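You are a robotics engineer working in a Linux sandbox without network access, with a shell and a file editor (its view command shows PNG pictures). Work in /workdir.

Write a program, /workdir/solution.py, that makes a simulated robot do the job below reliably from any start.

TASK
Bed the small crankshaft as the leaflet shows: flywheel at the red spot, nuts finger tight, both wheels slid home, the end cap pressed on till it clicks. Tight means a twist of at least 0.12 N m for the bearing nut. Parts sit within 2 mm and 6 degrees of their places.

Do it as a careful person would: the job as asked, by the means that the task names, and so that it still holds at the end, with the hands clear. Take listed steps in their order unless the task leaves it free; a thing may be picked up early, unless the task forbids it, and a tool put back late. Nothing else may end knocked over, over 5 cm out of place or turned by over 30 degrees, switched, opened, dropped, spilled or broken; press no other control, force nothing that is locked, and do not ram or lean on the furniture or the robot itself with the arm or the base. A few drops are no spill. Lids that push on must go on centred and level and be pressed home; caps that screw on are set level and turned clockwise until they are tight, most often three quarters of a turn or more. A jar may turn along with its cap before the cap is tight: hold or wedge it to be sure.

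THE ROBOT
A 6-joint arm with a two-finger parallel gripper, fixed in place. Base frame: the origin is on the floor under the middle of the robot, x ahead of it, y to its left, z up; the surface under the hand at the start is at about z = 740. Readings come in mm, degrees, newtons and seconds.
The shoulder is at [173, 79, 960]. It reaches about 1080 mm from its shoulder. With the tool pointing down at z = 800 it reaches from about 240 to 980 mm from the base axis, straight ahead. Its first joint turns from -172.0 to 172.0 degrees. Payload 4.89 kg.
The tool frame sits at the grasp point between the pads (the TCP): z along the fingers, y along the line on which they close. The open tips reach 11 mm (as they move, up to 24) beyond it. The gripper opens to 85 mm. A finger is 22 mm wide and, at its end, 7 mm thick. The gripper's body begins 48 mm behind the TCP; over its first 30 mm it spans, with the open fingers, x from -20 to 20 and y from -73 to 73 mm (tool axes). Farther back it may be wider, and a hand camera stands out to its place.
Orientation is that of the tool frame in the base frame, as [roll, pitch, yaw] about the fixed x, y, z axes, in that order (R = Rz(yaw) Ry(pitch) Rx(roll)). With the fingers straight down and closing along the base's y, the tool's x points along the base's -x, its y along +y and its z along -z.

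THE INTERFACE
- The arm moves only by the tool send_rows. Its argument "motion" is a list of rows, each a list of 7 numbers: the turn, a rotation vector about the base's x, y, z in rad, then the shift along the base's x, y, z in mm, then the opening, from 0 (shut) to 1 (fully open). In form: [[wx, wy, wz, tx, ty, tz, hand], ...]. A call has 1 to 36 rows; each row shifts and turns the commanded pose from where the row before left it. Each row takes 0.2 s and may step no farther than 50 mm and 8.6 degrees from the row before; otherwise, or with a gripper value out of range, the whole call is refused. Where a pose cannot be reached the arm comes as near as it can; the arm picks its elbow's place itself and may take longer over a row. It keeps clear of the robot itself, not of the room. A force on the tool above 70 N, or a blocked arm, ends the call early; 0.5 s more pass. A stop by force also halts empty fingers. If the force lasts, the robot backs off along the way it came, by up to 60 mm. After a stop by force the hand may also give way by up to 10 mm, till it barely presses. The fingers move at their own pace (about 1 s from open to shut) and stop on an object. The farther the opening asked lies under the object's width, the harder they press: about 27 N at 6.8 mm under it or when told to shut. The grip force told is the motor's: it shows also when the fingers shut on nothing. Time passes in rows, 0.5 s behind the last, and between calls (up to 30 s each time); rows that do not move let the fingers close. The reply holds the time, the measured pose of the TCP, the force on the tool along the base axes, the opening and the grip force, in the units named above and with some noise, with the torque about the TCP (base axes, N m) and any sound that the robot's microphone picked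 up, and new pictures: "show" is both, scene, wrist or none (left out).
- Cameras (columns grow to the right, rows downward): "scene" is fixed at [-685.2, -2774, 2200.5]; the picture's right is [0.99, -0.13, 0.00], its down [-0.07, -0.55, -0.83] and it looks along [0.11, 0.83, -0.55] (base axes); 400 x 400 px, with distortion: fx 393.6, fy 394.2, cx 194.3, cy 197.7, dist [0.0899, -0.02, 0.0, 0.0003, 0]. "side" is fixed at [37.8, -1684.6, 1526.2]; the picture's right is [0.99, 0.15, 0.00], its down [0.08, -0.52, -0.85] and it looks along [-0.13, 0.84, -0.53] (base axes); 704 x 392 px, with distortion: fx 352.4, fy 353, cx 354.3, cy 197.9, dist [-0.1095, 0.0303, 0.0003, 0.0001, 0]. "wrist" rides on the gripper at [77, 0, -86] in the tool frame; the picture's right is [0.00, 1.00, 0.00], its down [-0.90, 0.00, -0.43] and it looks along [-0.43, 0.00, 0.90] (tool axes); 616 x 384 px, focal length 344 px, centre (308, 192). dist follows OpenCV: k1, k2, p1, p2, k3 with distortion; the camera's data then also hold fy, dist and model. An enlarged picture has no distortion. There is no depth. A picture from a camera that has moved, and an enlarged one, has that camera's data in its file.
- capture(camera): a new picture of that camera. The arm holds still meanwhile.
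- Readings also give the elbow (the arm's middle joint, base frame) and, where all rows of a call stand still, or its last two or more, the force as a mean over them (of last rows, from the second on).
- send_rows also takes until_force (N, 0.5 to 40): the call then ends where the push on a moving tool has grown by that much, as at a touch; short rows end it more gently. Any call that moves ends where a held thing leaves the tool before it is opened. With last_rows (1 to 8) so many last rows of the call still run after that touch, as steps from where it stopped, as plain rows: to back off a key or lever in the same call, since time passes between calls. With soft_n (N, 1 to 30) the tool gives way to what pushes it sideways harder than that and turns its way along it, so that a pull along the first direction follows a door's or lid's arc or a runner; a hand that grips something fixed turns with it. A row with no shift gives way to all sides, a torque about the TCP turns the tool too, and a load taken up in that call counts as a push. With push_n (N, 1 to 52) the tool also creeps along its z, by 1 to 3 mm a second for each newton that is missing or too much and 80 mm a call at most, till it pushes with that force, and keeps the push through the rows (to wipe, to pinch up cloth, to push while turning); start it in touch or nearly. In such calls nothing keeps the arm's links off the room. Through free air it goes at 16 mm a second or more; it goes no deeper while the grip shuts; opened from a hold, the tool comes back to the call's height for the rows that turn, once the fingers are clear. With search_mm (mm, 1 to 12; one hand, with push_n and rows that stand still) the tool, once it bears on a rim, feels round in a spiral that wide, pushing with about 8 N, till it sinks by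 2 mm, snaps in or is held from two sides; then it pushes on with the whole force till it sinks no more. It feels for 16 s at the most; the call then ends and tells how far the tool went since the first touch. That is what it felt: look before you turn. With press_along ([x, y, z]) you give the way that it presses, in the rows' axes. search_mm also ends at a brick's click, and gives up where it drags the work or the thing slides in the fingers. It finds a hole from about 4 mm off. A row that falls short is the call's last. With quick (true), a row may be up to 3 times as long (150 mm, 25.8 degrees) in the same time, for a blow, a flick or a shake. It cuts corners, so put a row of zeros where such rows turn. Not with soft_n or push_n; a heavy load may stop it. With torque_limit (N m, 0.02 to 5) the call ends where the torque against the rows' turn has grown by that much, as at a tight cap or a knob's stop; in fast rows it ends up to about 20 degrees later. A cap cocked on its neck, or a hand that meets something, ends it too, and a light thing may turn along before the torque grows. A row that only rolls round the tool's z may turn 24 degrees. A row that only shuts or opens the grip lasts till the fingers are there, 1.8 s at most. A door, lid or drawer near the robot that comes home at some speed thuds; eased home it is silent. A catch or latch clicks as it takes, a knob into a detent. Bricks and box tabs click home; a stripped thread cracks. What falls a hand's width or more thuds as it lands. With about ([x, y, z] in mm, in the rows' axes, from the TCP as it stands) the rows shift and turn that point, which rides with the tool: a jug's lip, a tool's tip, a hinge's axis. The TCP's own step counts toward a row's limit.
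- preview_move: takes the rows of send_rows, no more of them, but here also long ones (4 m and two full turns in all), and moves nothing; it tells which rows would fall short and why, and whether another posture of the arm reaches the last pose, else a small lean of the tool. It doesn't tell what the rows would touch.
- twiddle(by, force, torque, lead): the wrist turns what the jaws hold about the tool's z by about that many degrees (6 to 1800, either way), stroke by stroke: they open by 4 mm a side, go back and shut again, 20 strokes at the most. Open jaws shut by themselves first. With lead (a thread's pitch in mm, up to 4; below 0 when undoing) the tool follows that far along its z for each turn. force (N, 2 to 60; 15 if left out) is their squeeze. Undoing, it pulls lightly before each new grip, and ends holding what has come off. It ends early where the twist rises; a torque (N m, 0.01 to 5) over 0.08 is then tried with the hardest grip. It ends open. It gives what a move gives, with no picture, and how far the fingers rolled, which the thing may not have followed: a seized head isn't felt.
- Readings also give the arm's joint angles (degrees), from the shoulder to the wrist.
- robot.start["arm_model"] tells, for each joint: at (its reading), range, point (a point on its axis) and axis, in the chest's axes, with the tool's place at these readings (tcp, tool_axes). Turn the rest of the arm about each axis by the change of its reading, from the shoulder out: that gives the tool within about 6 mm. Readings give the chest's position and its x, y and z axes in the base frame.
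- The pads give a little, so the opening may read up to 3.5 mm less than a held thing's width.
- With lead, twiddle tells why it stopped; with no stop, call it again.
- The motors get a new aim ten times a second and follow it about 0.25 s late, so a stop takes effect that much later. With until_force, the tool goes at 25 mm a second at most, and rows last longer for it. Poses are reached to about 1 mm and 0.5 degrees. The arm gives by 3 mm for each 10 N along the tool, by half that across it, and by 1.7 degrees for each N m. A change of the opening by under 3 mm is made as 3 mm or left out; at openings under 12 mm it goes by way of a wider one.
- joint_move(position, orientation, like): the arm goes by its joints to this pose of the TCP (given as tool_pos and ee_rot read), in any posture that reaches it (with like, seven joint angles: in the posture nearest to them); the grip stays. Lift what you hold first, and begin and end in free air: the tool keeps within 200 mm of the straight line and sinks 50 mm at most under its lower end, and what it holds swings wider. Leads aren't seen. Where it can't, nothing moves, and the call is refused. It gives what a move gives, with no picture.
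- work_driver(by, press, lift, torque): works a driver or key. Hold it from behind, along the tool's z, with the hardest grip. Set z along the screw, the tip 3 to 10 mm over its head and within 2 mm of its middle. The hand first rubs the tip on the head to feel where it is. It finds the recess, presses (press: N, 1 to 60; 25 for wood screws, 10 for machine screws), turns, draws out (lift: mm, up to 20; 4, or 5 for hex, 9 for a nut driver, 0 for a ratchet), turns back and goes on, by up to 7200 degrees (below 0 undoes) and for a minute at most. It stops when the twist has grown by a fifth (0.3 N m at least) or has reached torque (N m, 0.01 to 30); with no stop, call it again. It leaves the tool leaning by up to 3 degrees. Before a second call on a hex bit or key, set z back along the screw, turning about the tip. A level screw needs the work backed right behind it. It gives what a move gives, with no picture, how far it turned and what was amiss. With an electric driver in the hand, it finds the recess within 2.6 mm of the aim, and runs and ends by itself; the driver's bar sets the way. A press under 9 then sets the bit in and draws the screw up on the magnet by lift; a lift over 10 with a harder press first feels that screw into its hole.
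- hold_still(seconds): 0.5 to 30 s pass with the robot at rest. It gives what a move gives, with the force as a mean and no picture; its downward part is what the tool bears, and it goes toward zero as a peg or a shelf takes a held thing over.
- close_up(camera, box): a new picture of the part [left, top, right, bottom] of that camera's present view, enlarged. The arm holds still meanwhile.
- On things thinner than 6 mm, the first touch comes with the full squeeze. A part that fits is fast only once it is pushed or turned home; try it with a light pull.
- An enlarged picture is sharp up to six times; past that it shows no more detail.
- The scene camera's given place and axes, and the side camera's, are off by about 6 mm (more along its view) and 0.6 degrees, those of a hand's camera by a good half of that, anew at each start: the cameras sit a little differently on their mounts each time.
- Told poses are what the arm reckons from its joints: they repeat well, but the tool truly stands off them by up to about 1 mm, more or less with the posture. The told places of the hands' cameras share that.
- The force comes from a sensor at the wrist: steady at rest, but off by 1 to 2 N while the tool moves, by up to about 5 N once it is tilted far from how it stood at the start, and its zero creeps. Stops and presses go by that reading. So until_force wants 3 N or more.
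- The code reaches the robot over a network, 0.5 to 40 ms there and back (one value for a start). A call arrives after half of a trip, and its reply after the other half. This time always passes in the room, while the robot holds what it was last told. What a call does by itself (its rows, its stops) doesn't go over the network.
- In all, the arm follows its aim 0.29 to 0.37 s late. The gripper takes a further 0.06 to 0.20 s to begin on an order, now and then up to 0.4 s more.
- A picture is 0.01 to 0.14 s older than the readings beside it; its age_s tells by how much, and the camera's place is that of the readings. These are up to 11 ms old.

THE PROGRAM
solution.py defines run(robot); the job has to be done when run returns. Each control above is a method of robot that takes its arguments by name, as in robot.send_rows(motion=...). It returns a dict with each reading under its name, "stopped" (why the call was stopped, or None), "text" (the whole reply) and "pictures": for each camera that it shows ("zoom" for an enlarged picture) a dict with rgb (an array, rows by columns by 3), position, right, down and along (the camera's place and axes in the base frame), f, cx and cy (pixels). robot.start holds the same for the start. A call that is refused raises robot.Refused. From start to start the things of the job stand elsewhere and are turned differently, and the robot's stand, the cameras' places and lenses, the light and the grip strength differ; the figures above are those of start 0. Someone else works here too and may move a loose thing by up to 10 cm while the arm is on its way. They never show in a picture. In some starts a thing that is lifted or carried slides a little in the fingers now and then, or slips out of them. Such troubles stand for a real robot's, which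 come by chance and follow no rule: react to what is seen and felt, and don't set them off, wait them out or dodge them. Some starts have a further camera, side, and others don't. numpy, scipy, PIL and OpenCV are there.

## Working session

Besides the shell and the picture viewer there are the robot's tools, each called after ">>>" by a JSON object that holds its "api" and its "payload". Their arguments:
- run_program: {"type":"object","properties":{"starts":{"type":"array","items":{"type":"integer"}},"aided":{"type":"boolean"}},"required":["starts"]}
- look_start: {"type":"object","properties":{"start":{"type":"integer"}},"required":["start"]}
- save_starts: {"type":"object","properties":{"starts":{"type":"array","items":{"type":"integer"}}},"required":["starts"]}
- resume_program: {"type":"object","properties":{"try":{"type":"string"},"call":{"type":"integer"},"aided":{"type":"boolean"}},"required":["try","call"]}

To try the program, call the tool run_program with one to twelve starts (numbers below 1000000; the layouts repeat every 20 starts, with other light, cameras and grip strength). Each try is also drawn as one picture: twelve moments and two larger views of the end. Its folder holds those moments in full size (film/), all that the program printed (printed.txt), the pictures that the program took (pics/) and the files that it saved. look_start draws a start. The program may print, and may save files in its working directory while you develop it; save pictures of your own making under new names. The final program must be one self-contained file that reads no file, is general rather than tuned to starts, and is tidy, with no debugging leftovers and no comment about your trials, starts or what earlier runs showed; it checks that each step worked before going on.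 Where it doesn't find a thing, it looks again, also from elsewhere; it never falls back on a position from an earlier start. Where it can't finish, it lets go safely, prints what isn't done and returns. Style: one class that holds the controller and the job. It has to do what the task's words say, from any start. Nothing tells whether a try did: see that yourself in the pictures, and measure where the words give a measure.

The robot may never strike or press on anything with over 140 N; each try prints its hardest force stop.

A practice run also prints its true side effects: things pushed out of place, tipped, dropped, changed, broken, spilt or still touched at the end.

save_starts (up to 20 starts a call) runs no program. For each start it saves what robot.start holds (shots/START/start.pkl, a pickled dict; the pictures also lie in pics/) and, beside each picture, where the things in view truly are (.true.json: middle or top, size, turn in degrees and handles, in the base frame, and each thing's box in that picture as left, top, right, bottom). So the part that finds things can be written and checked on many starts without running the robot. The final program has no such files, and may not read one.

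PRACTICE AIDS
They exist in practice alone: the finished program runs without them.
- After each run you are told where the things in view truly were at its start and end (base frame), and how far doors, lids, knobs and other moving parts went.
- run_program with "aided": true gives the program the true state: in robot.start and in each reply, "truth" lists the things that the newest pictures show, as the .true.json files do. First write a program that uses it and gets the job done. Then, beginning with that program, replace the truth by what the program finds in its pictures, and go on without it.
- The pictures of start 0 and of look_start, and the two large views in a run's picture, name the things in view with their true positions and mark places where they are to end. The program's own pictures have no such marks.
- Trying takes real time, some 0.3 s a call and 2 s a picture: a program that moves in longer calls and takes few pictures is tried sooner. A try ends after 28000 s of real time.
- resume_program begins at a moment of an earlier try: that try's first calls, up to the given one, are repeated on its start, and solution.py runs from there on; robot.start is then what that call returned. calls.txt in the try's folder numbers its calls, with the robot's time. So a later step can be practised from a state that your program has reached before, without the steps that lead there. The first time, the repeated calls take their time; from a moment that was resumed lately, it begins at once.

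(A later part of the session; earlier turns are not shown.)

```bash
cd /workdir && cat src/b_arm.py src/c_map.py
```

```text
def camera_pose(shot):
    pose = frame(*shot['position'])
    pose[:3, :3] = Rotation.from_matrix(np.transpose([shot['right'], shot['down'], shot['along']])).as_matrix()
    return pose


# ---------------------------------------------------------------- the job

class CrankshaftFitter:
    """Finds the kit, keeps a model of what is on the table, and puts the parts together."""

    def __init__(self, robot):
        self.robot = robot
        self.reading = robot.start
        self.aim = self.tool()                   # the pose that the arm was last told
        self.opening = min(85.0, self.reading['width'])
        self.start_shot = robot.start['pictures']['wrist']
        self.told_mount = inv(self.aim) @ camera_pose(self.start_shot)
        self.mount = self.told_mount             # the camera's pose in the tool frame
        self.table = TABLE_Z
        self.table_tint = None
        self.base = None
        self.things = []
        self.free_spots = []
        self.first_views = []                    # pictures of the table before anything was taken
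        self.first_parts = []                    # and the parts as they lay then
        self.held = None
        self.astray = None                       # where to seek a part that is not where it was
        self.failed = []                         # tool poses at which a grip has failed
        self.heard = ''

    # ---- moving

    def tool(self):
        return frame(*self.reading['tool_pos'], *self.reading['ee_rot'][::-1])

    def send(self, rows, **options):
        """Runs the rows; gives the reason if they were cut short."""
        for first in range(0, len(rows), 36):
            self.reading = self.robot.send_rows(motion=rows[first:first + 36], **options)
            self.heard += str(self.reading.get('heard') or '')
            if self.reading['stopped']:
                break
        return self.reading['stopped']

    def move(self, goal, step=40.0, settle=0, **options):
        """Goes straight to a pose; tells whether nothing stopped the arm."""
        distance, angle = way_between(self.aim, goal, None)
        poses = [self.aim] + way_between(self.aim, goal, int(max(distance / step, angle / 8)) + 1) + [goal] * settle
        stopped = self.send([[*np.radians(turn_between(a, b)).tolist(), *(b - a)[:3, 3].tolist(), self.opening / 85]
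                             for a, b in zip(poses, poses[1:])], **options)
        short = norm((self.tool() - goal)[:3, 3]) > 12
        self.aim = self.tool() if stopped or short else goal
        self.mind_the_grip(poses[0])
        return not (stopped or short)

    def mind_the_grip(self, since):
        """Notes if the part in the hand has slipped out on the way from that pose."""
        if self.held and self.reading['width'] < self.held.width - 5:
            gone = (self.tool() - since)[:3, 3]
            self.lose(self.held, self.tool()[:3, 3] - gone * min(0.5, 60 / max(norm(gone), 1)))

    def lose(self, part, point):
        self.forget(part)
        self.held, self.astray = None, point

    def reach(self, goal, within=1.4, step=40.0):
        """Goes to a pose through free air, and takes up what the arm falls short of it on average."""
        arrived = self.move(goal, step, settle=2)
        for count in (1, 2, 3):
            askew, off = norm(turn_between(goal, self.tool())) > 1, (self.tool() - goal)[:3, 3]
            if not arrived or not askew and norm(off) < within:
                break
            self.aim = self.tool() if askew else moved(goal, off / count)
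            arrived = self.move(goal, settle=2)
        return arrived

    def shift(self, by, **options):
        return self.move(moved(self.aim, by), **options)

    def set_opening(self, opening):
        self.opening = float(np.clip(opening, 0, 85))
        self.send([[0.0] * 6 + [self.opening / 85]])

    def cloud(self, around, radius, skip=()):
        """Points on everything near a place, thinned out away from it."""
        points = np.vstack([np.zeros((0, 3))] + [
            carry(thing.pose, thing.shape.skin) for thing in self.things
            if thing is not self.held and not any(thing is other for other in skip)
            and norm((thing.pose[:3, 3] - around)[:2]) < radius + thing.shape.size])
        points = points[norm((points - around)[:, :2], axis=1) < radius]
        grain = np.array([1, 5, 12])[np.digitize(norm(points - around, axis=1), (55, 170))]
        return points[np.unique(np.c_[np.round(points / grain[:, None]), grain], axis=0, return_index=True)[1]]

    def room(self, tool, boxes, cloud):
        """The least gap between these boxes of the hand and the cloud or the table."""
        return min(lowest(tool, boxes) - self.table, arm_gap(tool, boxes, cloud, self.table))

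    def bulk(self):
        """The boxes that the hand and what it holds take up."""
        if not self.held:
            return hand_boxes(self.opening)
        return np.vstack([hand_boxes(self.held.width), box_round(self.held, self.held.in_hand)])

    def travel(self, goal):
        """Goes to a pose over the top of whatever is in the way."""
        middle, boxes = (self.aim + goal)[:3, 3] / 2, self.bulk()
        distance, angle = way_between(self.aim, goal, None)
        cloud = self.cloud(middle, distance / 2 + 350)
        wanted = min(18.0, self.room(self.aim, boxes, cloud) - 1, self.room(goal, boxes, cloud) - 1)
        for height in [None, *np.arange(min(self.aim[2, 3], goal[2, 3]), self.table + 420, 20)]:
            ends = [end if height is None else self.raised(end, height) for end in (self.aim, goal)]
            way = way_between(*ends, int(max(distance / 14, angle / 6)) + 1)
            if all(self.room(pose, boxes, cloud) > (wanted if distance < 40 else 18) for pose in way):
                break
        for pose in (*ends, goal):
            if max(way_between(self.aim, pose, None)) > 0.05:
                last = max(way_between(pose, goal, None)) <= 0.05
                if not (self.reach if last else self.move)(pose) and self.reading['stopped']:
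                    self.shift(40 * Z)
                    return False
        return norm((self.tool() - goal)[:3, 3]) < 5

    def raised(self, tool, height):
        """The pose lifted to that height, and drawn in if the arm would not reach it there."""
        tool = moved(tool, Z * max(0, height - tool[2, 3]))
        inward = -unit((tool[:3, 3] - SHOULDER) * (1, 1, 0))
        while height > 0 and posture(tool).spare < 4 and norm(tool[:2, 3]) > 600:
            tool = moved(tool, 4 * inward)
        return tool

    # ---- looking

    def view_of(self, shot):
        tool = placed(camera_pose(shot) @ inv(self.told_mount), self.tool()[:3, 3])
        return Bag(image=cv2.GaussianBlur(np.float32(shot['rgb']), (0, 0), 0.7), maps=None, tool=tool,
                   pose=tool @ self.mount, f=shot['f'], centre=np.array([shot['cx'], shot['cy']]),
                   hand=hand_things(tool, self.reading['width']))

    def picture(self, target=None, height=None):
        """A wrist picture; with a target, enlarged to show so many mm from top to bottom round it."""
        if target is None:
            return self.view_of(self.robot.capture(camera='wrist')['pictures']['wrist'])
        lens = self.start_shot
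        size = np.array(lens['rgb'].shape[1::-1])
        seen = carry(inv(self.tool() @ self.mount), target)
        span = size * np.clip(height * lens['f'] / seen[2] / size[1], 0.25, 1)
        corner = (lens['f'] * seen[:2] / seen[2] + (lens['cx'], lens['cy']) - span / 2).clip(0, size - span)
        box = np.rint(np.r_[corner, corner + span]).astype(int).tolist()
        return self.view_of(self.robot.close_up(camera='wrist', box=box)['pictures']['zoom'])

    def viewpoint(self, target, distance, yaw, slant, above=10.0):
        """The tool pose that sees the target at a slant from upright, so far above the picture's middle."""
        tool = frame(yaw=yaw, pitch=CAMERA_TILT - above - slant) @ DOWN
        eye = target + distance * frame(yaw=yaw, pitch=-slant)[:3, 2]
        return placed(tool, eye - tool[:3, :3] @ self.mount[:3, 3])

    def look_from(self, poses, target=None, height=None):
        """Takes a picture from the first of these poses that the arm can get to."""
        for pose in poses:
            if reachable(pose) and self.room(pose, self.bulk(), self.cloud(pose[:3, 3], 280)) > 15:
                if self.travel(pose):
                    return self.picture(target, height)
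        return None

    # ---- finding the base

    def green_patch(self, view):
        """The middle of the largest green patch, if that is large enough for the base."""
        labels, count = ndimage.label(ndimage.binary_opening(tints(view.image)[..., 2] > 0.11, iterations=2))
        if not count:
            return None
        rows, columns = np.nonzero(labels == np.bincount(labels.ravel())[1:].argmax() + 1)
        points = on_level(view, np.c_[columns, rows], self.table + 30)
        area = (norm(points - view.pose[:3, 3], axis=1) ** 2).sum() / view.f ** 2
        return np.median(points, axis=0) if area > 4000 and norm(points.mean(0)[:2]) < 1000 else None

    def find_base(self):
        self.move(self.raised(self.aim, self.table + 400))
        for bearing in (0, -35, 35, -70, 70, -105, 105):
            self.move(frame(yaw=bearing) @ frame(480, 0, self.table + 450) @ DOWN, settle=2)
            middle = self.green_patch(self.picture())
            for _ in range(2 if middle is not None else 0):
                view = self.look_from(self.viewpoint(middle, 390, heading(middle), slant) for slant in (10, 20, 0, 30))
                middle = view and self.green_patch(view)
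                if middle is None:
                    break
                base = self.base_in(view, middle)
                if base:
                    return base
        raise RuntimeError('the base was not found')

    def base_in(self, view, middle):
        poses = [frame(*middle[:2], self.table, yaw) for yaw in range(0, 180, 3)]
        pose = sweep([view], SHAPES['base'], poses, 28, 2)[0][1]
        ends = [pose, pose @ frame(yaw=180)]
        greenness = [pick_pixels(tints(view.image)[..., 2], project(view, carry(end, RED_SPOT))) for end in ends]
        base = Bag(kind='base', shape=SHAPES['base'], pose=ends[int(np.argmin(greenness))], fitted=False, stand=None)
        share = fit([view], base, (5, 5, 5, 0, 0, 3), reaches=(5, 4, 3, 2, 2))
        return base if share > 0.55 and min(greenness) < -0.15 else None

    def calibrate(self):
        """Fits the base's pose and the camera's mount together, from all round the base and from the pads."""
        yaw, target = heading(self.base.pose[:2, 0]), carry(self.base.pose, (0, 0, 60))
        yaw = heading(target) + wrap(yaw - heading(target), 180)
        self.set_opening(60)
        views = []
        for turn, slant, distance in ((0, 20, 300), (-90, 20, 250), (0, 45, 280), (90, 20, 250), (40, 0, 240)):
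            poses = (self.viewpoint(target, distance, yaw + turn * share, slant * share, 5)
                     for share in (1, 0.8, 0.6, 0.4))
            views.append(self.look_from(poses, target, 190))
        pads = self.picture(carry(self.tool(), (11, 0, 3)), 62)
        anchors = [(pads, Bag(shape=pad_shape(self.reading['width']), pose=pads.tool))]
        views = [view for view in views if view]
        share = fit(views, self.base, (10, 10, 10, 0, 0, 5), reaches=(8, 6, 4, 3, 2, 2, 1.5, 1.2, 1, 0.8, 0.6),
                    anchors=anchors)
        self.mount = inv(pads.tool) @ pads.pose
        self.table = self.base.pose[2, 3]
        return share > 0.6

    def survey_views(self):
        """Pictures of the whole table round the base."""
        self.set_opening(85)
        yaw = heading(self.base.pose[:2, 0])
        yaw = heading(self.base.pose[:2, 3]) + wrap(yaw - heading(self.base.pose[:2, 3]), 180)
        views = []
        for row, x in enumerate((-210, 0, 210)):
            for y in (-280, 0, 280)[::1 - 2 * (row % 2)]:
                target = carry(placed(frame(yaw=yaw), self.base.pose[:3, 3]), (x, y, 0))
                views.append(self.look_from(self.viewpoint(target, 410 / np.cos(np.radians(slant)), yaw, slant)
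                                            for slant in (0, 8, -8, 16, -16, 24, -24, 32)))
        return [view for view in views if view]

    # ---- mapping the table

    def cover(self, views):
        """A grid on the table, where it shows something not yet known, and where it is bare."""
        xs, ys = np.meshgrid(np.arange(-380, 420, 2.0), np.arange(-560, 621, 2.0), indexing='ij')
        cells = carry(self.base.pose, np.stack([xs, ys, np.full(xs.shape, 9.5)], -1))
        seen, covered = np.zeros((2, *xs.shape))
        known = [thing for thing in self.things if thing is not self.held]
        for view in views:
            pixels = project(view, cells)
            shown = in_picture(view, pixels) & ~pick_pixels(silhouette(view, known + view.hand, 2.0), pixels)
            seen += shown
            covered += shown & pick_pixels(foreground(view, self.table_tint), pixels)
        return cells, covered > 0.6 * seen, covered < 0.4 * seen

    def patches(self, views):
        """The points of each patch of the table that is covered by something not yet known."""
        cells, covered, _ = self.cover(views)
        labels, count = ndimage.label(ndimage.binary_opening(covered, np.ones((2, 2))), np.ones((3, 3)))
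        sizes = np.bincount(labels.ravel(), minlength=count + 1)
        return [cells[labels == k] for k in range(1, count + 1) if sizes[k] >= 14]

    def add(self, kind, model, pose):
        """Enters a thing in the map. A part may be on a stand, and may have to be drawn off a certain way."""
        self.things.append(Bag(kind=kind, shape=model, pose=pose, fitted=False, stand=None, way_off=None, tries=0))
        return self.things[-1]

    def forget(self, thing):
        self.things = [other for other in self.things if other is not thing]

    def add_pillar(self, kind, points, height):
        middle = np.r_[points.mean(0)[:2], self.table]
        return self.add(kind, pillar_shape(points - middle, height), frame(*middle))

    def map_fixtures(self, views):
        """Finds the leaflet, the room's edge, the rack, and the parts that wait on stands."""
        self.table_tint = np.median(np.vstack([tints(v.image)[:200:4, ::4, 1:].reshape(-1, 2) for v in views]), 0)
        self.map_leaflet(views)
        for patch in self.patches(views):
            if norm(np.ptp(patch, axis=0)) > 350 or norm(patch.mean(0) - self.base.pose[:3, 3]) > 520:
                for piece in np.unique(patch[:, :2] // 150, axis=0):
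                    self.add_pillar('surroundings', patch[(patch[:, :2] // 150 == piece).all(1)],
                                    330 if norm(np.ptp(patch, axis=0)) > 350 else 60)
        for kind in STANDS:
            self.map_stand(views, kind)
        pose = self.find_upright(views, SHAPES['rack'], 15.0)
        if pose is not None:
            self.add('rack', SHAPES['rack'], pose)
        cells, _, bare = self.cover(views)
        clear = ndimage.distance_transform_edt(np.pad(bare, 1))[1:-1, 1:-1] * 2 > 62
        self.free_spots = [np.r_[cell[:2], self.table] for cell in cells[::12, ::12][clear[::12, ::12]]]

    def map_stand(self, views, kind):
        """Finds the stand of this kind of part, with the part on it or else bare."""
        stand, height = STANDS[kind]
        pose = self.find_upright(views, joined(WAITING_SHAPES[kind], stand), height)
        if pose is not None:
            part = self.add(kind, SHAPES[kind], pose)
            part.stand, part.way_off = self.add('stand', stand, pose), -pose[:3, :3] @ WAYS_ON.get(kind, -Z)
        elif (pose := self.find_upright(views, stand, height)) is not None:
            self.add('stand', stand, pose)

    def map_leaflet(self, views):
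        """Finds the leaflet by the straight edge that it turns to the base."""
        for patch in self.patches(views):
            if len(patch) > 5000 and min(cv2.minAreaRect(np.float32(patch[:, :2]))[1]) > 80:
                facing = heading(patch.mean(0) - self.base.pose[:3, 3])
                fronts = []
                for yaw in facing + np.arange(-45, 45, 0.5):
                    local = carry(frame(yaw=-yaw), patch)
                    front = np.percentile(local[:, 0], 0.3)
                    fronts.append(((local[:, 0] < front + 8).sum(), yaw, front, local[local[:, 0] < front + 16, 1]))
                _, yaw, front, along = max(fronts, key=lambda each: each[0])
                ends = np.percentile(along, (0.3, 99.7))
                if 300 < np.ptp(ends) < 500:
                    self.add('leaflet', leaflet_shape(np.ptp(ends) + 6),
                             frame(yaw=yaw) @ frame(front, ends.mean(), self.table))

    def find_upright(self, views, model, height):
        """The pose of something that stands square to the base with its origin at that height."""
        points = np.vstack([np.zeros((0, 3)), *self.patches(views)])
        tiles, counts = np.unique(np.round(points[:, :2] / 50), axis=0, return_counts=True)
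        for turn in (0, 180, 90, -90):
            guesses = []
            for x, y in 50 * tiles[counts > 15]:
                pose = frame(x, y, self.table + height, heading(self.base.pose[:2, 0]) + turn)
                near = sorted((view for view in views if in_picture(view, project(view, pose[:3, 3]), 25)),
                              key=lambda view: norm(view.pose[:3, 3] - pose[:3, 3]))[:3]
                guesses += [(*sweep(near, model, [pose], 27, 1.5)[0], near)] if near else []
            best = None
            for _, pose, near in sorted(guesses, key=lambda guess: -guess[0])[:4]:
                thing = Bag(shape=model, pose=pose)
                share = fit(near, thing, (3, 3, 0.3, 0, 0, 1), self.things)
                if share > 0.62 and (best is None or share > best[0]):
                    best = share, thing.pose
            if best:
                return best[1]
        return None
```

```bash
cd /workdir && cat src/d_parts.py src/e_plan.py
```

```text
    # ---- finding the loose parts

    def look_at(self, points, height, best_slant=20, earlier=()):
        """A near picture of these points, from where few of them are hidden and unlike the earlier views."""
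        target = points.mean(0)
        points = points[::len(points) // 60 + 1]
        near = [(inv(thing.pose), thing.shape.faces) for thing in self.things if thing is not self.held
                and 1 < norm(thing.pose[:3, 3] - target) < 150 + thing.shape.size]
        options = []
        for yaw, slant, distance in itertools.product(range(0, 360, 30), (20, 5, 35, 50), (200, 250, 320)):
            pose = self.viewpoint(target, distance, yaw + heading(self.base.pose[:2, 0]), slant)
            if reachable(pose):
                eye = carry(pose, self.mount[:3, 3])
                hidden = np.any([screened(carry(back, points), carry(back, eye), faces) for back, faces in near]
                                + [np.zeros(len(points), bool)], axis=0)
                alike = sum(max(0, unit(eye - target) @ unit(view.pose[:3, 3] - target) - 0.75) for view in earlier)
                options.append((8 * hidden.mean() + 16 * alike + abs(slant - best_slant) / 20 + distance / 100
                                + way_between(self.aim, pose, None)[1] / 200, pose))
        return self.look_from([pose for _, pose in sorted(options, key=lambda option: option[0])], target, height)

    def recognise(self, view, patch):
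        """The part that best explains the picture at this patch, if any does."""
        radius = np.clip(norm(np.ptp(patch, axis=0)) / 3.5, 9, 30)
        missing = [kind for kind in RESTS if kind not in STANDS and self.lacks(kind)]
        best, best_merit = None, 3
        for kind in missing:
            for turn, height, period in RESTS[kind]:
                yaws = np.arange(0, period or 1, min(8, 130 / SHAPES[kind].size))
                poses = [frame(*patch.mean(0)[:2], self.table + height, yaw) @ turn for yaw in yaws]
                for _, pose in sweep([view], SHAPES[kind], poses, radius, 1)[:3]:
                    part = Bag(kind=kind, shape=SHAPES[kind], pose=pose)
                    share = fit([view], part, (3, 3, 0.5, 0, 0, 6), self.things, (1.5, 1.2, 0.8, 0.8))
                    covered = pick_pixels(silhouette(view, [part], 1), project(view, patch)).mean()
                    worth = merit([view], part, self.things) * covered ** 3 if share > 0.55 else 0
                    if worth > best_merit:
                        best, best_merit = part, worth
        return best

    def map_parts(self, views):
        """Takes a near look at everything on the table that is not yet known."""
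        patches = self.patches(views)
        while patches:
            patches.sort(key=lambda patch: -norm(patch.mean(0) - self.aim[:3, 3]))
            patch = patches.pop()
            size = norm(np.ptp(patch, axis=0))
            wanted = size < 260 and any(self.lacks(kind) for kind in RESTS if kind not in STANDS)
            view = self.look_at(patch, np.clip(size + 45, 75, 170)) if wanted else None
            if view is None:
                self.add_pillar('unknown', patch, 40)
            for _ in range(4 if view else 0):
                rest = [each for each in self.patches([view]) if len(each) > 22
                        and norm(each[:, None, :] - patch[::len(patch) // 40 + 1], axis=2).min() < 5]
                if not rest:
                    break
                part = self.recognise(view, max(rest, key=len))
                if part:
                    self.add(part.kind, part.shape, part.pose)
                else:
                    self.add_pillar('unknown', max(rest, key=len), 30)

    def lacks(self, kind):
        return sum(thing.kind == kind for thing in self.things) < COUNTS[kind]

    def loose(self, kind):
        return [thing for thing in self.things if thing.kind == kind and not thing.fitted]

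    def find_again(self, step, point, quickly):
        """Looks for a part that was last known to be near the point, wherever and however it now lies."""
        kind = step.kind
        self.set_opening(85)
        if quickly and kind not in STANDS:
            self.look_round(point)
        if self.lacks(kind):
            self.search_table(kind, point)
        for first in [part for part in self.first_parts if part.kind == kind and kind in STANDS]:
            self.search_space(kind, carry(first.pose, first.shape.skin), 1)
        self.search_space(kind, carry(self.base.pose @ step.place, SHAPES[kind].skin), 4)

    def look_round(self, point):
        """Brings the map up to date round a place where something may have been moved or dropped."""
        point, views = np.r_[point[:2], self.table], []
        self.set_opening(85)
        for turn in (-50, 50):
            views.append(self.look_from(self.viewpoint(point, distance, heading(point) + turn * share, slant)
                                        for share in (1, 0.5) for distance in (380, 330) for slant in (15, 28, 0, -15)))
        self.remap([view for view in views if view])

    def remap(self, views):
        """Forgets the loose things that have gone from these pictures, and finds those that are new."""
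        loose = [thing for thing in self.things if thing.kind in (*TWINS, 'unknown')]
        for thing in [thing for thing in loose if not thing.fitted and not thing.stand]:
            seen = bare = 0
            for view in views:
                others = [other for other in self.things if other is not thing] + view.hand
                spot = silhouette(view, [thing]) & ~silhouette(view, others)
                seen, bare = seen + spot.sum(), bare + (spot & ~foreground(view, self.table_tint)).sum()
            if seen > 100 and (bare > 0.7 * seen or thing.kind == 'unknown'):
                self.forget(thing)
        self.map_parts(views)

    def novelties(self, pairs):
        """The points of each piece of space that is filled by something that the map lacks.

        pairs are the first views of the table, each with a new one from the same place.
        """
        grid = np.stack(np.meshgrid(*(np.arange(*span, 4.0) for span in ((-380, 420), (-560, 620), (3, 132))),
                                    indexing='ij'), -1)
        cells = carry(self.base.pose, grid)
        parts = [thing for thing in self.things if thing.kind in TWINS]
        fixtures = [thing for thing in self.things if thing.kind in ('base', 'stand', 'rack', 'leaflet')]
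        seen, filled = np.zeros((2, *grid.shape[:3]), np.int8)
        for old, view in pairs:
            was = silhouette(view, self.first_parts, 3)
            blind = was & silhouette(view, fixtures, 2) | silhouette(view, parts + view.hand, 2.5)
            new = foreground(view, self.table_tint) & (differences(old, view) | was) & ~blind
            new = ndimage.binary_dilation(ndimage.binary_opening(new, np.ones((2, 2))), iterations=2)
            pixels = project(view, cells)
            shown = in_picture(view, pixels) & pick_pixels(new | ~blind, pixels)
            shown &= carry(inv(view.pose), cells)[..., 2] < pick_pixels(depths(view, fixtures), pixels) + 2
            seen += shown
            filled += shown & pick_pixels(new, pixels)
        filled = (filled >= 2) & (filled > 0.75 * seen)
        labels, count = ndimage.label(ndimage.binary_dilation(filled), np.ones((3, 3, 3)))
        cells, labels = cells[filled], labels[filled]
        return [cells[labels == k] for k in np.nonzero(np.bincount(labels) >= 10)[0]]

    def search_table(self, kind, point):
        """Takes the first pictures of the table again, and looks into what has changed since."""
        self.things = [thing for thing in self.things if thing.kind != 'unknown']
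        pairs = [(old, view) for old in self.first_views if (view := self.look_from([old.tool]))]
        model = SHAPES[kind]
        spaces = [space for space in self.novelties(pairs) if norm(np.ptp(space[:, :2], axis=0)) > 0.7 * model.size]
        spaces.sort(key=lambda space: abs(np.log(2.5 * len(space) / len(model.skin)))
                    + norm((space.mean(0) - point)[:2]) / 300)
        guards = [self.add_pillar('unknown', space, space[:, 2].max() - self.table) for space in spaces]
        for space in spaces[:5]:
            self.search_space(kind, space, 10)
        for guard in guards:
            self.forget(guard)
        self.remap([view for _, view in pairs])

    def search_space(self, kind, points, lots):
        """Looks from three sides for a missing part in the space that these points fill."""
        if not self.lacks(kind):
            return
        model, views = SHAPES[kind], []
        low = points[points[:, 2] < points[:, 2].min() + 2 * model.size]
        for slant in (15, 40, 40):
            view = self.look_at(low, max(70, 2.8 * model.size, norm(np.ptp(low, axis=0))), slant, views)
            views += [view] if view else []
        others = [thing for thing in self.things if thing.kind != 'unknown']
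        for poses in itertools.islice(likely_poses(kind, points), lots if len(views) > 1 else 0):
            part = coarse_to_fine(views, kind, poses, others)
            found = sorted(support([view], part, others)[0] for view in views)
            if part.share > 0.6 and found[-2] > 5 and sum(found) > 0.35 * support(views, part)[1]:
                if part.merit > 100 or self.could_lie(part):
                    self.add(kind, model, part.pose)
                    return

    def could_lie(self, part):
        """Whether a part could lie so: sunk into nothing, and borne by something."""
        cloud = self.cloud(part.pose[:3, 3], part.shape.size + 10, self.loose('unknown'))
        height = box_round(part, part.pose)[0, 0, 2] - self.table
        return height > -3 and overlap(part.shape, part.pose, cloud) < 4 and (
            height < 3 or overlap(part.shape, moved(part.pose, -5 * Z), cloud) > 2)

    # ---- choosing a grip

    def rub(self, part, way, cloud):
        """How much a part rubs on the cloud as it goes off by that shift, and straight up from there."""
        cloud = cloud[norm((cloud - part.pose[:3, 3])[:, :2], axis=1) < part.shape.size + 70]
        path = [far * unit(way) for far in np.arange(3, norm(way), 4)] + [way + up * Z for up in range(0, 100, 6)]
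        return sum(max(0, overlap(part.shape, moved(part.pose, shift), cloud) - 1.5) for shift in path)

    def ways_out(self, part, cloud):
        """The shifts that best take a part clear of the cloud."""
        if part.way_off is not None:
            return [36 * part.way_off]
        if not self.rub(part, HOVER * Z, cloud):
            return [HOVER * Z]
        ways = [HOVER * Z] + [far * frame(yaw=heading(part.pose[:2, 1]) + yaw, pitch=-rise)[:3, 0]
                              for rise, far in ((50, 55), (5, 36), (5, 70)) for yaw in range(0, 360, 45)]
        rubs = [self.rub(part, way, cloud) for way in ways]
        return [way for way, rub in zip(ways, rubs) if rub < min(rubs) + 1][:6]

    def grips(self, part, dice=None):
        """Ways to close on the part as it lies: cost, tool pose, width and the opening to come with.

        With dice they are varied at random, and shallower, to find one that fits into a tight spot.
        """
        known, floor = set(), self.table
        if part.way_off is None and not (dice and dice.random() < 0.5):
            floor = max(floor, box_round(part, part.pose)[0, 0, 2] - 0.5)
        for grip, twin, side in itertools.product(GRIPS[part.kind], TWINS[part.kind], SIDES):
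            across, spot = side * (part.pose @ twin)[:3, :3] @ grip.axis, carry(part.pose @ twin, grip.point)
            name = tuple(np.round(np.r_[across, spot, grip.depth, grip.width], 2))
            most_level = np.abs(part.pose[2, :3] @ np.array(TWINS[part.kind])[:, :3, :3] @ grip.axis).min()
            if abs(across[2]) > min(0.6, most_level + 0.13) or name in known:
                continue
            known.add(name)
            down = unit(across * across[2] - Z)
            upright, face = frame(*spot), carry(part.pose @ twin, grip.face)
            upright[:3, :3] = np.c_[np.cross(across, down), across, down]
            lever, boxes = abs((spot - part.pose[:3, 3]) @ upright[:3, 0]), hand_boxes(grip.width)
            for lean, aside in itertools.product(np.arange(-60, 61, 7.5), (0, -4, 4, -8, 8)):
                more_lean, more_aside, shallower = dice.uniform((-4, -2, 0), (4, 2, 8)) if dice else (0, 0, 0)
                leaning = (upright @ frame(x=aside + more_aside, pitch=lean + more_lean)
                           @ frame(z=grip.depth - shallower - tip_length(grip.width)))
                lift = max(0, floor + 1.5 - lowest(leaning, boxes))
                tool = moved(leaning, lift * Z)
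                firmness = purchase(carry(inv(tool), face), grip.width)
                if lift > 9 or firmness < 1.3 or not reachable(tool):
                    continue
                blind = 0 if part.way_off is None else max(0, -tool[:3, 0] @ part.way_off)
                again = sum(norm(way_between(tool, other, None)) < 12 for other in self.failed)
                effort = (grip.cost + lever / 12 + strain(tool) + 3 * blind + 1.5 * again + abs(aside) / 3
                          + max(0, 3 - firmness))
                for margin, more in ((12, 0), (8, 1.2), (5, 3)):
                    yield effort + more, tool, grip.width, min(grip.width + margin, 85)

    def least_gap(self, poses, opening, cloud):
        """How far, up to 4 mm, the hand stays clear of the cloud at these poses; 0 if it comes too near."""
        least, boxes = 4.0, hand_boxes(opening)
        for pose in poses:
            least = min(least, arm_gap(pose, boxes, cloud, self.table))
            if least < 0.8:
                return 0.0
        return least

    def gap_for(self, part, tool, width, opening, cloud, ways):
        """How far the hand stays clear as it comes to the part and goes off with it, and by which of the ways."""
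        hover = tool @ frame(z=-HOVER)
        way_in = [tool @ frame(z=-back) for back in (0, 8, 18, 35)] + [moved(hover, up * Z) for up in (0, 30, 60)]
        own, boxes = carry(part.pose, part.shape.skin), hand_boxes(opening)
        if not reachable(hover, 2) or any(box_distance(carry(inv(pose), own), boxes) < 1 for pose in way_in):
            return 0.0, None
        coming, backwards = self.least_gap(way_in, opening, cloud), (hover - tool)[:3, 3]
        for way in ways + [backwards] * (part.way_off is None) if coming else ():
            way_out = [moved(tool, share * way) for share in (0, 0.15, 0.35, 0.65, 1)] + [moved(tool, way + 30 * Z)]
            going = reachable(way_out[-2], 2) and self.least_gap(way_out, width, cloud)
            if going and (way is not backwards or self.rub(part, way, cloud) < 1):
                return min(coming, going), way
        return 0.0, None

    def berth(self, in_hand, width, goals, cloud, most_lean, way=-Z, entry=10.0, slack=0.0):
        """The best tool pose that brings a part so held to one of the goals, if there is one.

        A grip is chosen with no slack, so that there is some to give once the part is in the hand.
        """
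        tools = [goal @ inv(in_hand) for goal in goals]
        tools = [tool for tool in tools if lean_of(tool) < most_lean + 10 * slack and reachable(tool, 8 - 6 * slack)
                 and reachable(moved(tool, -(entry + 12) * way), 2 - 2 * slack)]
        for tool in sorted(tools, key=strain):
            poses = [(moved(tool, -far * way), width) for far in np.arange(0, entry + 13, 9)]
            poses += [(tool @ frame(z=-back), width + RELEASE) for back in (0, 10, 25, 45)]
            if all(self.room(pose, hand_boxes(each), cloud) > 0.7 - 2 * slack for pose, each in poses):
                return tool
        return None

    def berth_on_base(self, step, in_hand, width, base_pose, cloud, slack=0.0):
        """The tool pose at which a part so held is let go on the base."""
        goal = base_pose @ moved(step.place, -step.early * step.way)
        if step.kind == 'nut' and norm(in_hand[:2, 3]) > 1 + slack:
            return None
        return self.berth(in_hand, width, [goal @ twin for twin in step.twins], cloud, step.most_lean,
                          base_pose[:3, :3] @ step.way, step.entry - step.early, slack)

    def open_spots(self, part):
        """A few free spots, apart from each other, that are handy and have room round them; and what is near each."""
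        tree, options = KDTree(self.cloud(self.base.pose[:3, 3], 900, [part])[:, :2]), []
        for spot in self.free_spots:
            gap = tree.query(spot[:2])[0]
            if gap > 45 + part.shape.size:
                awkward = abs(norm((spot - SHOULDER)[:2]) - 480) - 2 * min(gap, 110 + part.shape.size)
                options.append((awkward + norm(spot - part.pose[:3, 3]) / 4, spot))
        spots = []
        for _, spot in sorted(options, key=lambda option: option[0]):
            if len(spots) < 5 and all(norm(spot - other) > 100 for other in spots):
                spots.append(spot)
        return [(spot, self.cloud(spot, 400, [part])) for spot in spots]

    def can_tip(self, step, part, pose):
        """Whether the part, if it lay so, could be gripped for the next quarter turn that it needs."""
        turns = quarter_turns(step, pose)
        rests = [rest[0] @ twin for rest in RESTS[part.kind] for twin in TWINS[part.kind]
                 if quarter_turns(step, rest[0]) < turns]
        ghost = Bag(kind=part.kind, shape=part.shape, pose=pose, way_off=None)
        cloud = self.cloud(pose[:3, 3], 400, [part])
        return not turns or any(
            min(lean_of(rest @ inv(pose) @ tool) for rest in rests) < 48
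            and self.gap_for(ghost, tool, width, opening, cloud, [HOVER * Z])[0]
            for _, tool, width, opening in self.grips(ghost) if lean_of(tool) > 40 and opening > min(width + 10, 84))

    def table_berths(self, step, part, turns, most_lean):
        """A function that finds a tool pose at which to put the part down so that it needs so many quarter turns."""
        rests = [(turn, height) for turn, height, _ in RESTS[part.kind] if quarter_turns(step, turn) == turns]
        spots, tippable = self.open_spots(part), {}

        def find(in_hand, width, slack=0.0):
            for (k, (turn, height)), fall in itertools.product(enumerate(rests), (0.5, 4) if turns else (0.5,)):
                twins = [twin for twin in TWINS[part.kind]
                         if lean_of(turn @ twin @ inv(in_hand)) < most_lean + 10 * slack]
                twins = sorted(twins, key=lambda twin: lean_of(turn @ twin @ inv(in_hand)))[:2]
                low = [lowest(frame(z=height + fall) @ turn @ twin @ inv(in_hand), hand_boxes(width)) for twin in twins]
                for spot, cloud in spots if max(low, default=-9) > 0.7 - 2 * slack else ():
                    tools = []
                    for yaw in range(0, 360, 45):
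                        rest = frame(*spot + height * Z, yaw) @ turn
                        tool = self.berth(in_hand, width, [moved(rest, fall * Z) @ twin for twin in twins], cloud,
                                          most_lean, slack=slack)
                        tools += [(strain(tool), (*spot, yaw, k), rest, tool)] if tool is not None else []
                    for _, name, rest, tool in sorted(tools, key=lambda each: each[0]):
                        if name not in tippable:
                            tippable[name] = self.can_tip(step, part, rest)
                        if tippable[name]:
                            return tool
            return None
        return find

    def grip_chooser(self, part, dice):
        """A function that gives the easiest grip on the part for which berth_for finds a pose to let it go at."""
        cloud = self.cloud(part.pose[:3, 3], 400, [part])
        ways, gaps = self.ways_out(part, cloud), {}
        grips = sorted((grip for _ in range(3 if dice else 1) for grip in self.grips(part, dice)),
                       key=lambda grip: grip[0])

        def choose(berth_for):
            best, berths = None, {}
            for k, (cost, tool, width, opening) in enumerate(grips):
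                if best and cost >= best.cost:
                    break
                in_hand, name = inv(tool) @ part.pose, tool.tobytes()
                if k not in gaps and berths.get(name, True):
                    gaps[k] = self.gap_for(part, tool, width, opening, cloud, ways)
                gap, way = gaps.get(k, (0, None))
                if gap and not (best and cost + 4 / gap - 1 >= best.cost):
                    if name not in berths:
                        berths[name] = berth_for(in_hand, width) is not None
                    if berths[name]:
                        best = Bag(part=part, cost=cost + 4 / gap - 1, in_hand=in_hand, width=width,
                                   opening=opening, gap=gap, way_out=way)
            return best
        return choose

    def plan(self, step, dice=None):
        """A grip that brings a part to its place, or else to a free spot and nearer to its way up.

        With the second kind comes the function that finds the tool pose at that spot.
        Parts that have fallen on the base are taken first, as they may be in the way.
        """
        parts = self.loose(step.kind)
        cloud = self.cloud(carry(self.base.pose, step.place[:3, 3]), 400, parts)
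        on_base = lambda in_hand, width: self.berth_on_base(step, in_hand, width, self.base.pose, cloud)
        ranks = [((np.abs(carry(inv(self.base.pose), part.pose[:3, 3])[:2]) > (55, 120)).any(),
                  quarter_turns(step, part.pose)) for part in parts]
        for rank in sorted(set(ranks)):
            group = [(part, self.grip_chooser(part, dice)) for part, own in zip(parts, ranks) if own == rank]
            turns = rank[1]
            for fewer, most_lean in [(None, None)] * (turns < 2) + [(1, 48)] * (turns > 0) + [(0, 62), (1, 62)]:
                options = []
                for part, choose in group:
                    aside = None if fewer is None else self.table_berths(step, part, turns - fewer, most_lean)
                    grip = choose(aside or on_base)
                    options += [(grip, aside)] if grip else []
                if options:
                    return min(options, key=lambda option: option[0].cost
                               + norm((option[0].part.pose - self.base.pose)[:3, 3]) / 1000)
        return None
```

```bash
cd /workdir && cat src/f_work.py
```

```text
    # ---- taking and letting go

    def still_there(self, part):
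        """Looks for the part from where the hand is, and corrects its pose."""
        view = self.picture(part.pose[:3, 3], np.clip(2.6 * part.shape.size, 70, 190))
        others = [thing for thing in self.things if thing is not part]
        if part.stand:
            model = WAITING_SHAPES[part.kind]
            both = Bag(shape=joined(model, part.stand.shape), pose=part.pose)
            fit([view], both, (1.5, 1.5, 0.3, 0, 0, 0.5), [thing for thing in others if thing is not part.stand],
                (2, 1.2, 0.8, 0.8))
            along = np.abs(both.pose[:3, 1])
            seen = best_fit([view], model, [both.pose], 0.2 + np.r_[along, 0, 0, 0], others, (1.2, 0.8))
        else:
            turned = [placed(frame(yaw=yaw) @ part.pose, part.pose[:3, 3]) for yaw in range(-16, 17, 4)]
            swept = [pose for _, pose in sweep([view], part.shape, turned, 12, 1)[:2]]
            seen, shifted = (best_fit([view], part.shape, poses, (1.5, 1.5, 0.3, 0, 0, 3), others)
                             for poses in ([part.pose], swept))
            seen = shifted if shifted.share > seen.share + 0.08 else seen
        if seen.share > 0.55:
            part.pose = seen.pose
        return seen.share > 0.55

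    def take(self, grip, anyhow):
        """Tries to pick the part up; with anyhow, a second try may also hold it by a narrower place than was meant."""
        part, planned = grip.part, grip.part.pose @ inv(grip.in_hand)
        self.set_opening(grip.opening)
        self.failed.append(planned)
        part.tries += 1
        if part.tries < 5 and not self.travel(planned @ frame(z=-HOVER)):
            return
        if part.tries == 5 or not self.still_there(part):
            self.lose(part, part.pose[:3, 3])
            return
        tool = part.pose @ inv(grip.in_hand)
        if norm(way_between(planned, tool, None)) > min(4, grip.gap + 1):
            self.failed.pop()
            return
        self.reach(tool @ frame(z=-32), 0.8)
        if self.move(tool, step=5, settle=2, until_force=8):
            self.set_opening(0)
            narrower = grip.width - self.reading['width']
            if -3.2 < narrower < max(4, 0.4 * grip.width * (anyhow and part.tries > 1)):
                off = (inv(self.tool()) @ part.pose - grip.in_hand)[:3, 3] * (1, 0, 1)
                part.in_hand, self.held = moved(grip.in_hand, off), part
                part.width = grip.width if narrower < 4 else self.reading['width']
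                may_be_caught = not part.stand and box_round(part, part.pose)[0, 0, 2] > self.table + 3
                self.shift(grip.way_out, step=12, **({'until_force': 25} if may_be_caught else {}))
                part.stand, part.way_off, part.tries = None, None, 0
                self.failed.pop()
                return
            self.set_opening(grip.opening)
        self.move(tool @ frame(z=-HOVER))
        if not self.still_there(part):
            self.lose(part, part.pose[:3, 3])

    def let_go(self, way=-Z):
        """Takes the push along that way off the part, opens, and draws the hand back."""
        part, self.held = self.held, None
        pushed = (self.aim - self.tool())[:3, 3] @ way
        if pushed > 1:
            self.shift(-pushed * way, settle=1)
        part.pose = self.tool() @ part.in_hand
        self.set_opening(part.width + RELEASE)
        self.move(self.aim @ frame(z=-45), step=15)

    def see_held(self):
        """Finds how far the part has slid down in the fingers, or swung round between them."""
        part, model, tool = self.held, HELD_SHAPES[self.held.kind], self.tool()
        pose, pivot = tool @ part.in_hand, frame(z=tip_length(part.width) - 5)
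        view = self.picture(pose[:3, 3], np.clip(2.8 * part.shape.size, 55, 150))
        aside = unit(np.cross(tool[:3, 1], Z))
        down = np.cross(aside, tool[:3, 1])
        swings = (0,) if part.kind == 'nut' else range(-30, 31, 3)
        swung = [tool @ pivot @ frame(pitch=swing) @ inv(pivot) @ part.in_hand for swing in swings]
        guesses = (sweep([view], model, swung, 10, 0.5, (down,))[:3]
                   + sweep([view], model, [pose], 10, 0.5, (down,))
                   + sweep([view], model, swung, 8, 1, (down, aside))[:2])
        options = []
        for guess in [pose] + [guess for _, guess in guesses]:
            seen = best_fit([view], model, [guess], (0.3, 0.2, 1, 0.1, 0.4, 0.1), (), (1.5, 1.2, 0.8, 0.6),
                            np.c_[aside, tool[:3, 1], down])
            slide = (seen.pose - pose)[:3, 3]
            doubt = (min(0.09, 0.02 * norm(turn_between(pose, seen.pose))) + min(0.12, 0.04 * abs(slide @ aside))
                     + 0.005 * norm(slide))
            options.append((seen.share - doubt, seen.pose))
        part.in_hand = inv(tool) @ max(options, key=lambda option: option[0])[1]

    def put_aside(self, berth_for):
        """Puts the part in the hand down on a free spot, at the tool pose that berth_for gives."""
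        part = self.held
        self.travel(self.raised(self.aim, self.table + 120))
        if not self.held:
            return
        self.see_held()
        tool = berth_for(part.in_hand, part.width, slack=1)
        if tool is None or not self.travel(moved(tool, 15 * Z)):
            self.set_down()
        elif self.held:
            self.move(moved(tool, -1.2 * Z), step=3, settle=1, until_force=5)
            if self.held:
                self.let_go()
                part.pose = at_rest(part.kind, tool @ part.in_hand, self.table)

    def set_down(self):
        """Lowers whatever is in the hand onto a free spot, just as it hangs, and lets it go."""
        part = self.held
        for spot, cloud in self.open_spots(part) if part else ():
            tool = moved(self.aim, spot - carry(self.aim, part.in_hand[:3, 3]))
            tool = moved(tool, Z * (self.table + 12 - lowest(tool, self.bulk())))
            if reachable(tool) and self.room(tool, self.bulk(), cloud) > 5 and self.travel(tool) and self.held:
                self.shift(-25 * Z, step=2.5, settle=1, until_force=5)
                if self.held:
                    self.let_go()
                    self.lose(part, spot)
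            if not self.held:
                return

    def fetch(self, step):
        """Gets a part for the step into the hand, held so that it can go to its place."""
        searches, dead_ends, dice = 0, 0, np.random.default_rng(0)
        for _ in range(20):
            if self.astray is not None:
                point, self.astray = self.astray, None
                self.find_again(step, point, quickly=not searches and not dead_ends)
                searches += 1
            grip, berth_for = self.plan(step) or self.plan(step, dice) or (None, None)
            if grip:
                self.take(grip, anyhow=bool(berth_for))
                if self.held and berth_for:
                    self.put_aside(berth_for)
                if self.held:
                    return
            elif dead_ends < 3:
                dead_ends += 1
                self.astray = self.base.pose[:3, 3]
                for part in self.loose(step.kind):
                    self.lose(part, part.pose[:3, 3])
            else:
                break
        raise RuntimeError(f'no {step.kind} could be found and picked up')

    # ---- putting on

    def way_on(self, step):
        return self.base.pose[:3, :3] @ step.way

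    def base_in_view(self, view):
        """The base's pose as this picture shows it, which takes up the arm's error hereabouts."""
        others = [thing for thing in self.things if thing.fitted]
        others += [Bag(shape=self.held.shape, pose=view.tool @ self.held.in_hand)] if self.held else []
        seen = best_fit([view], self.base.shape, [self.base.pose], (0.6, 0.6, 0.4, 0, 0, 0.1), others)
        return seen.pose if seen.share > 0.5 else self.base.pose

    def play_of_keep(self, view, place):
        """How far the keep sits off this place on its studs."""
        others = [thing for thing in self.things if thing.fitted and thing.kind != 'keep']
        others += [self.base, Bag(shape=self.held.shape, pose=view.tool @ self.held.in_hand)]
        seen = best_fit([view], SHAPES['keep'], [place], (0.6, 0.6, 0, 0, 0, 0.5), others)
        return (seen.pose - place)[:3, 3] * (seen.share > 0.5)

    def offer(self, step):
        """Brings the part before its place and looks; gives the tool pose at which it is on, if there is one."""
        part, place = self.held, carry(self.base.pose, step.place[:3, 3])
        cloud = self.cloud(place, 400)
        tool = self.berth_on_base(step, part.in_hand, part.width, self.base.pose, cloud, slack=1)
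        if tool is None or not self.travel(moved(tool, -(step.entry - step.early + 16) * self.way_on(step))):
            return None
        if not self.held:
            return None
        self.see_held()
        view = self.picture(place, 150)
        base_pose = self.base_in_view(view)
        if step.kind == 'oiler':
            base_pose = moved(base_pose, self.play_of_keep(view, base_pose @ moved(step.place, -10 * Z)))
        cloud = carry(base_pose @ inv(self.base.pose), cloud)
        return self.berth_on_base(step, part.in_hand, part.width, base_pose, cloud, slack=1)

    def slide_on(self, step, tool):
        """Brings the part to the tool pose along the step's way, and feels about where it catches.

        An oiler would tip over if it were dragged, so it gets one straight push only.
        """
        way, entry, slender = self.way_on(step), step.entry - step.early, step.kind == 'oiler'
        enough = 1.5 if step.kind == 'pinion' else 3.5

        def short():
            return (tool - self.tool())[:3, 3] @ way

        self.reach(moved(tool, -(entry + 3) * way), 0.3, 10)
        for attempt in range(1 if slender else 3):
            if attempt:
                self.send([[0.0] * 6 + [self.opening / 85]] * 5, push_n=6 + 8 * attempt, press_along=way.tolist(),
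                          search_mm=3)
                self.aim = self.tool()
                self.mind_the_grip(self.aim)
            if self.held and short() >= enough:
                self.shift((short() + (1.5 if step.early else 5)) * way, step=2.5, settle=2, until_force=10)
            if not self.held or slender and short() < -2.5:
                break
            if short() < enough:
                return True
        self.shift(min(0, short() - entry - 16) * way, step=5)
        return False

    def run_down(self, seat, short):
        """Turns the nut between the fingers till it stops; tells whether it is tight.

        The hand drifts as it turns, so it is set back over the seat after each run.
        """
        for _ in range(8):
            self.reading = self.robot.twiddle(by=900, force=15, torque=NUT_TORQUE, lead=NUT_PITCH)
            self.aim, self.opening = self.tool(), self.reading['width']
            if self.reading['stopped']:
                break
            short = max(0, short - NUT_PITCH * 900 / 360)
            self.move(placed(self.aim, seat + short * Z), step=2.5, settle=1, until_force=8)
        return 'torque asked' in str(self.reading['stopped']) and self.reading['width'] > 21

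    def tighten(self, step, part):
        """Runs the nut down its stud; tells by how much it is then short of its seat, or None if it has gone."""
        self.held, short = None, step.early
        seat = np.r_[self.tool()[:2, 3], self.table + KEEP_TOP + 3 + tip_length(part.width)]
        for attempt in range(3):
            if attempt:
                round_nut = placed(round_nut, seat + max(0, short) * Z)
                if not self.travel(moved(round_nut, 30 * Z)):
                    continue
                self.move(round_nut, step=5, settle=1, until_force=8)
            tight = self.run_down(seat, short)
            round_nut = self.aim
            if not tight:
                self.set_opening(part.width + 10)
            self.shift(45 * Z, step=15)
            short = self.inspect(step, part)
            if tight and (short is None or short < 2.5):
                return 0.0
            if short is None or short > 6 and not tight:
                return short
        raise RuntimeError('a nut would not run down tight')

    def clicked(self):
        return 'snap' in self.heard or 'click' in self.heard

    def press_cap(self, way):
        """Presses the cap on, a little harder each time, till it clicks."""
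        for _ in range(16):
            if self.clicked() or -np.array(self.reading['ft_force']) @ way > 50:
                break
            self.shift(2 * way, settle=2)

    def push_home(self, step, force):
        """Pushes a wheel or the cap along the shaft, with a fingertip on either side of the shaft's end."""
        way, half = self.way_on(step), -(SHAPES[step.kind].corners @ step.way).min()
        self.set_opening({'flywheel': 16, 'pinion': 14, 'end cap': 4}[step.kind])
        tool = frame(*step.place[:3, 3] - (half + 10.5) * step.way, heading(step.way), -15) @ DOWN
        start = moved(self.base.pose @ tool @ frame(z=5 - tip_length(self.opening)), -17 * way)
        if self.travel(start):
            self.shift((21 + force / 2) * way, step=2.5, settle=2, until_force=force)
            if step.kind == 'end cap':
                self.press_cap(way)
            self.move(start)

    def inspect(self, step, part):
        """Looks at the part on the base, and tells by how much it is short of its place; None if it is not there.

        Unless it is seen to be home, it is looked at from three sides, of which two have to agree.
        """
        upright, way = step.way[2] != 0, self.way_on(step)
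        turns = {'nut': turns_about(Z, 60)[:10], 'crankshaft': turns_about(Y, 36)}.get(step.kind, [frame()])
        spread = np.r_[0.3 + 2 * np.abs(step.way), 1, 4 if step.kind == 'crankshaft' else 1, 3 if upright else 1]
        others = [thing for thing in self.things if thing is not part]
        home, views, sights = self.base.pose @ step.place, [], []
        part.pose = home
        for slant in (45, 30, 15) if upright else (5, 35, 20):
            view = self.look_at(carry(home, part.shape.skin), 120, slant, views)
            if view:
                views.append(view)
                place = self.base_in_view(view) @ step.place
                poses = [moved(place, -short * way) @ turn
                         for short in np.arange(-1, step.entry, 1.5) for turn in turns]
                poses = [pose for _, pose in sweep([view], part.shape, poses, 0.5, 0.5)[:3]]
                seen = best_fit([view], part.shape, poses, spread, others, axes=place)
                if seen.share > 0.55:
                    sights.append(((place - seen.pose)[:3, 3] @ way, seen.pose))
                    if sights[-1][0] < 1.3:
                        break
        if not sights:
            return None
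        short, pose = sorted(sights, key=lambda sight: sight[0])[(len(sights) - 1) // 2]
        if short >= 2 and sum(abs(other - short) < 1.5 for other, _ in sights) < 2:
            return None
        part.pose = moved(placed(pose, home[:3, 3]), -short * way)
        return short

    def release(self, step, part):
        """Lets the part go and pushes it home if need be; tells by how much it is short, or None if it has gone."""
        if step.kind == 'end cap':
            self.press_cap(self.way_on(step))
        if self.held:
            self.let_go(self.way_on(step))
        if step.kind == 'flywheel':
            self.push_home(step, 8)
        short = self.inspect(step, part)
        for force in (12, 20, 30) if step.kind in WAYS_ON else ():
            if short is not None and (short > 1.3 or step.kind == 'end cap' and not self.clicked()):
                self.push_home(step, force)
                short = self.inspect(step, part)
        return short

    def seat(self, step):
        """Finishes the step once the part is on, and checks it; tells whether the part is home."""
        part = self.held
        short = self.tighten(step, part) if step.kind == 'nut' else self.release(step, part)
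        if short is None:
            self.lose(part, part.pose[:3, 3])
        else:
            part.fitted, part.way_off = short < 2, -self.way_on(step)
        return part.fitted

    def install(self, step):
        """Fetches a part and puts it in its place; tries again, with a new grip if need be, where that fails."""
        misses = 0
        for _ in range(6 * len(step.aims)):
            if not self.held:
                self.fetch(step)
                misses = 0
            self.heard = ''
            tool = self.offer(step)
            if tool is not None and self.slide_on(step, tool @ step.aims[misses % len(step.aims)]):
                if self.seat(step):
                    return
            elif self.held:
                misses += 1
                if tool is None or misses >= len(step.aims):
                    self.put_aside(self.table_berths(step, self.held, 0, 62))
        raise RuntimeError(f'the {step.kind} would not go on')

    # ---- the whole job

    def get_ready(self):
        """Finds the base, and maps everything round it."""
        for _ in range(3):
            self.mount, self.things = self.told_mount, []
            self.base = self.find_base()
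            self.things.append(self.base)
            if self.calibrate():
                break
        else:
            raise RuntimeError('the base could not be measured')
        self.first_views = self.survey_views()
        self.map_fixtures(self.first_views)
        self.map_parts(self.first_views)
        self.first_parts = [Bag(**vars(thing)) for thing in self.things if thing.kind in (*TWINS, 'unknown')]

    def work(self):
        """Does the job, or as much of it as can be done, and ends with the hand empty and clear."""
        done = 0
        try:
            self.get_ready()
            for each in STEPS:
                self.install(each)
                done += 1
            print('The crankshaft is bedded, with all parts on.')
        except Exception as trouble:
            left = Counter(each.kind for each in STEPS[done:])
            print(f'Stopped: {trouble}. Not fitted:', ', '.join(f'{count} x {kind}' for kind, count in left.items()))
        self.set_down()
        self.travel(self.raised(self.aim, self.table + 300))


def run(robot):
    CrankshaftFitter(robot).work()
```

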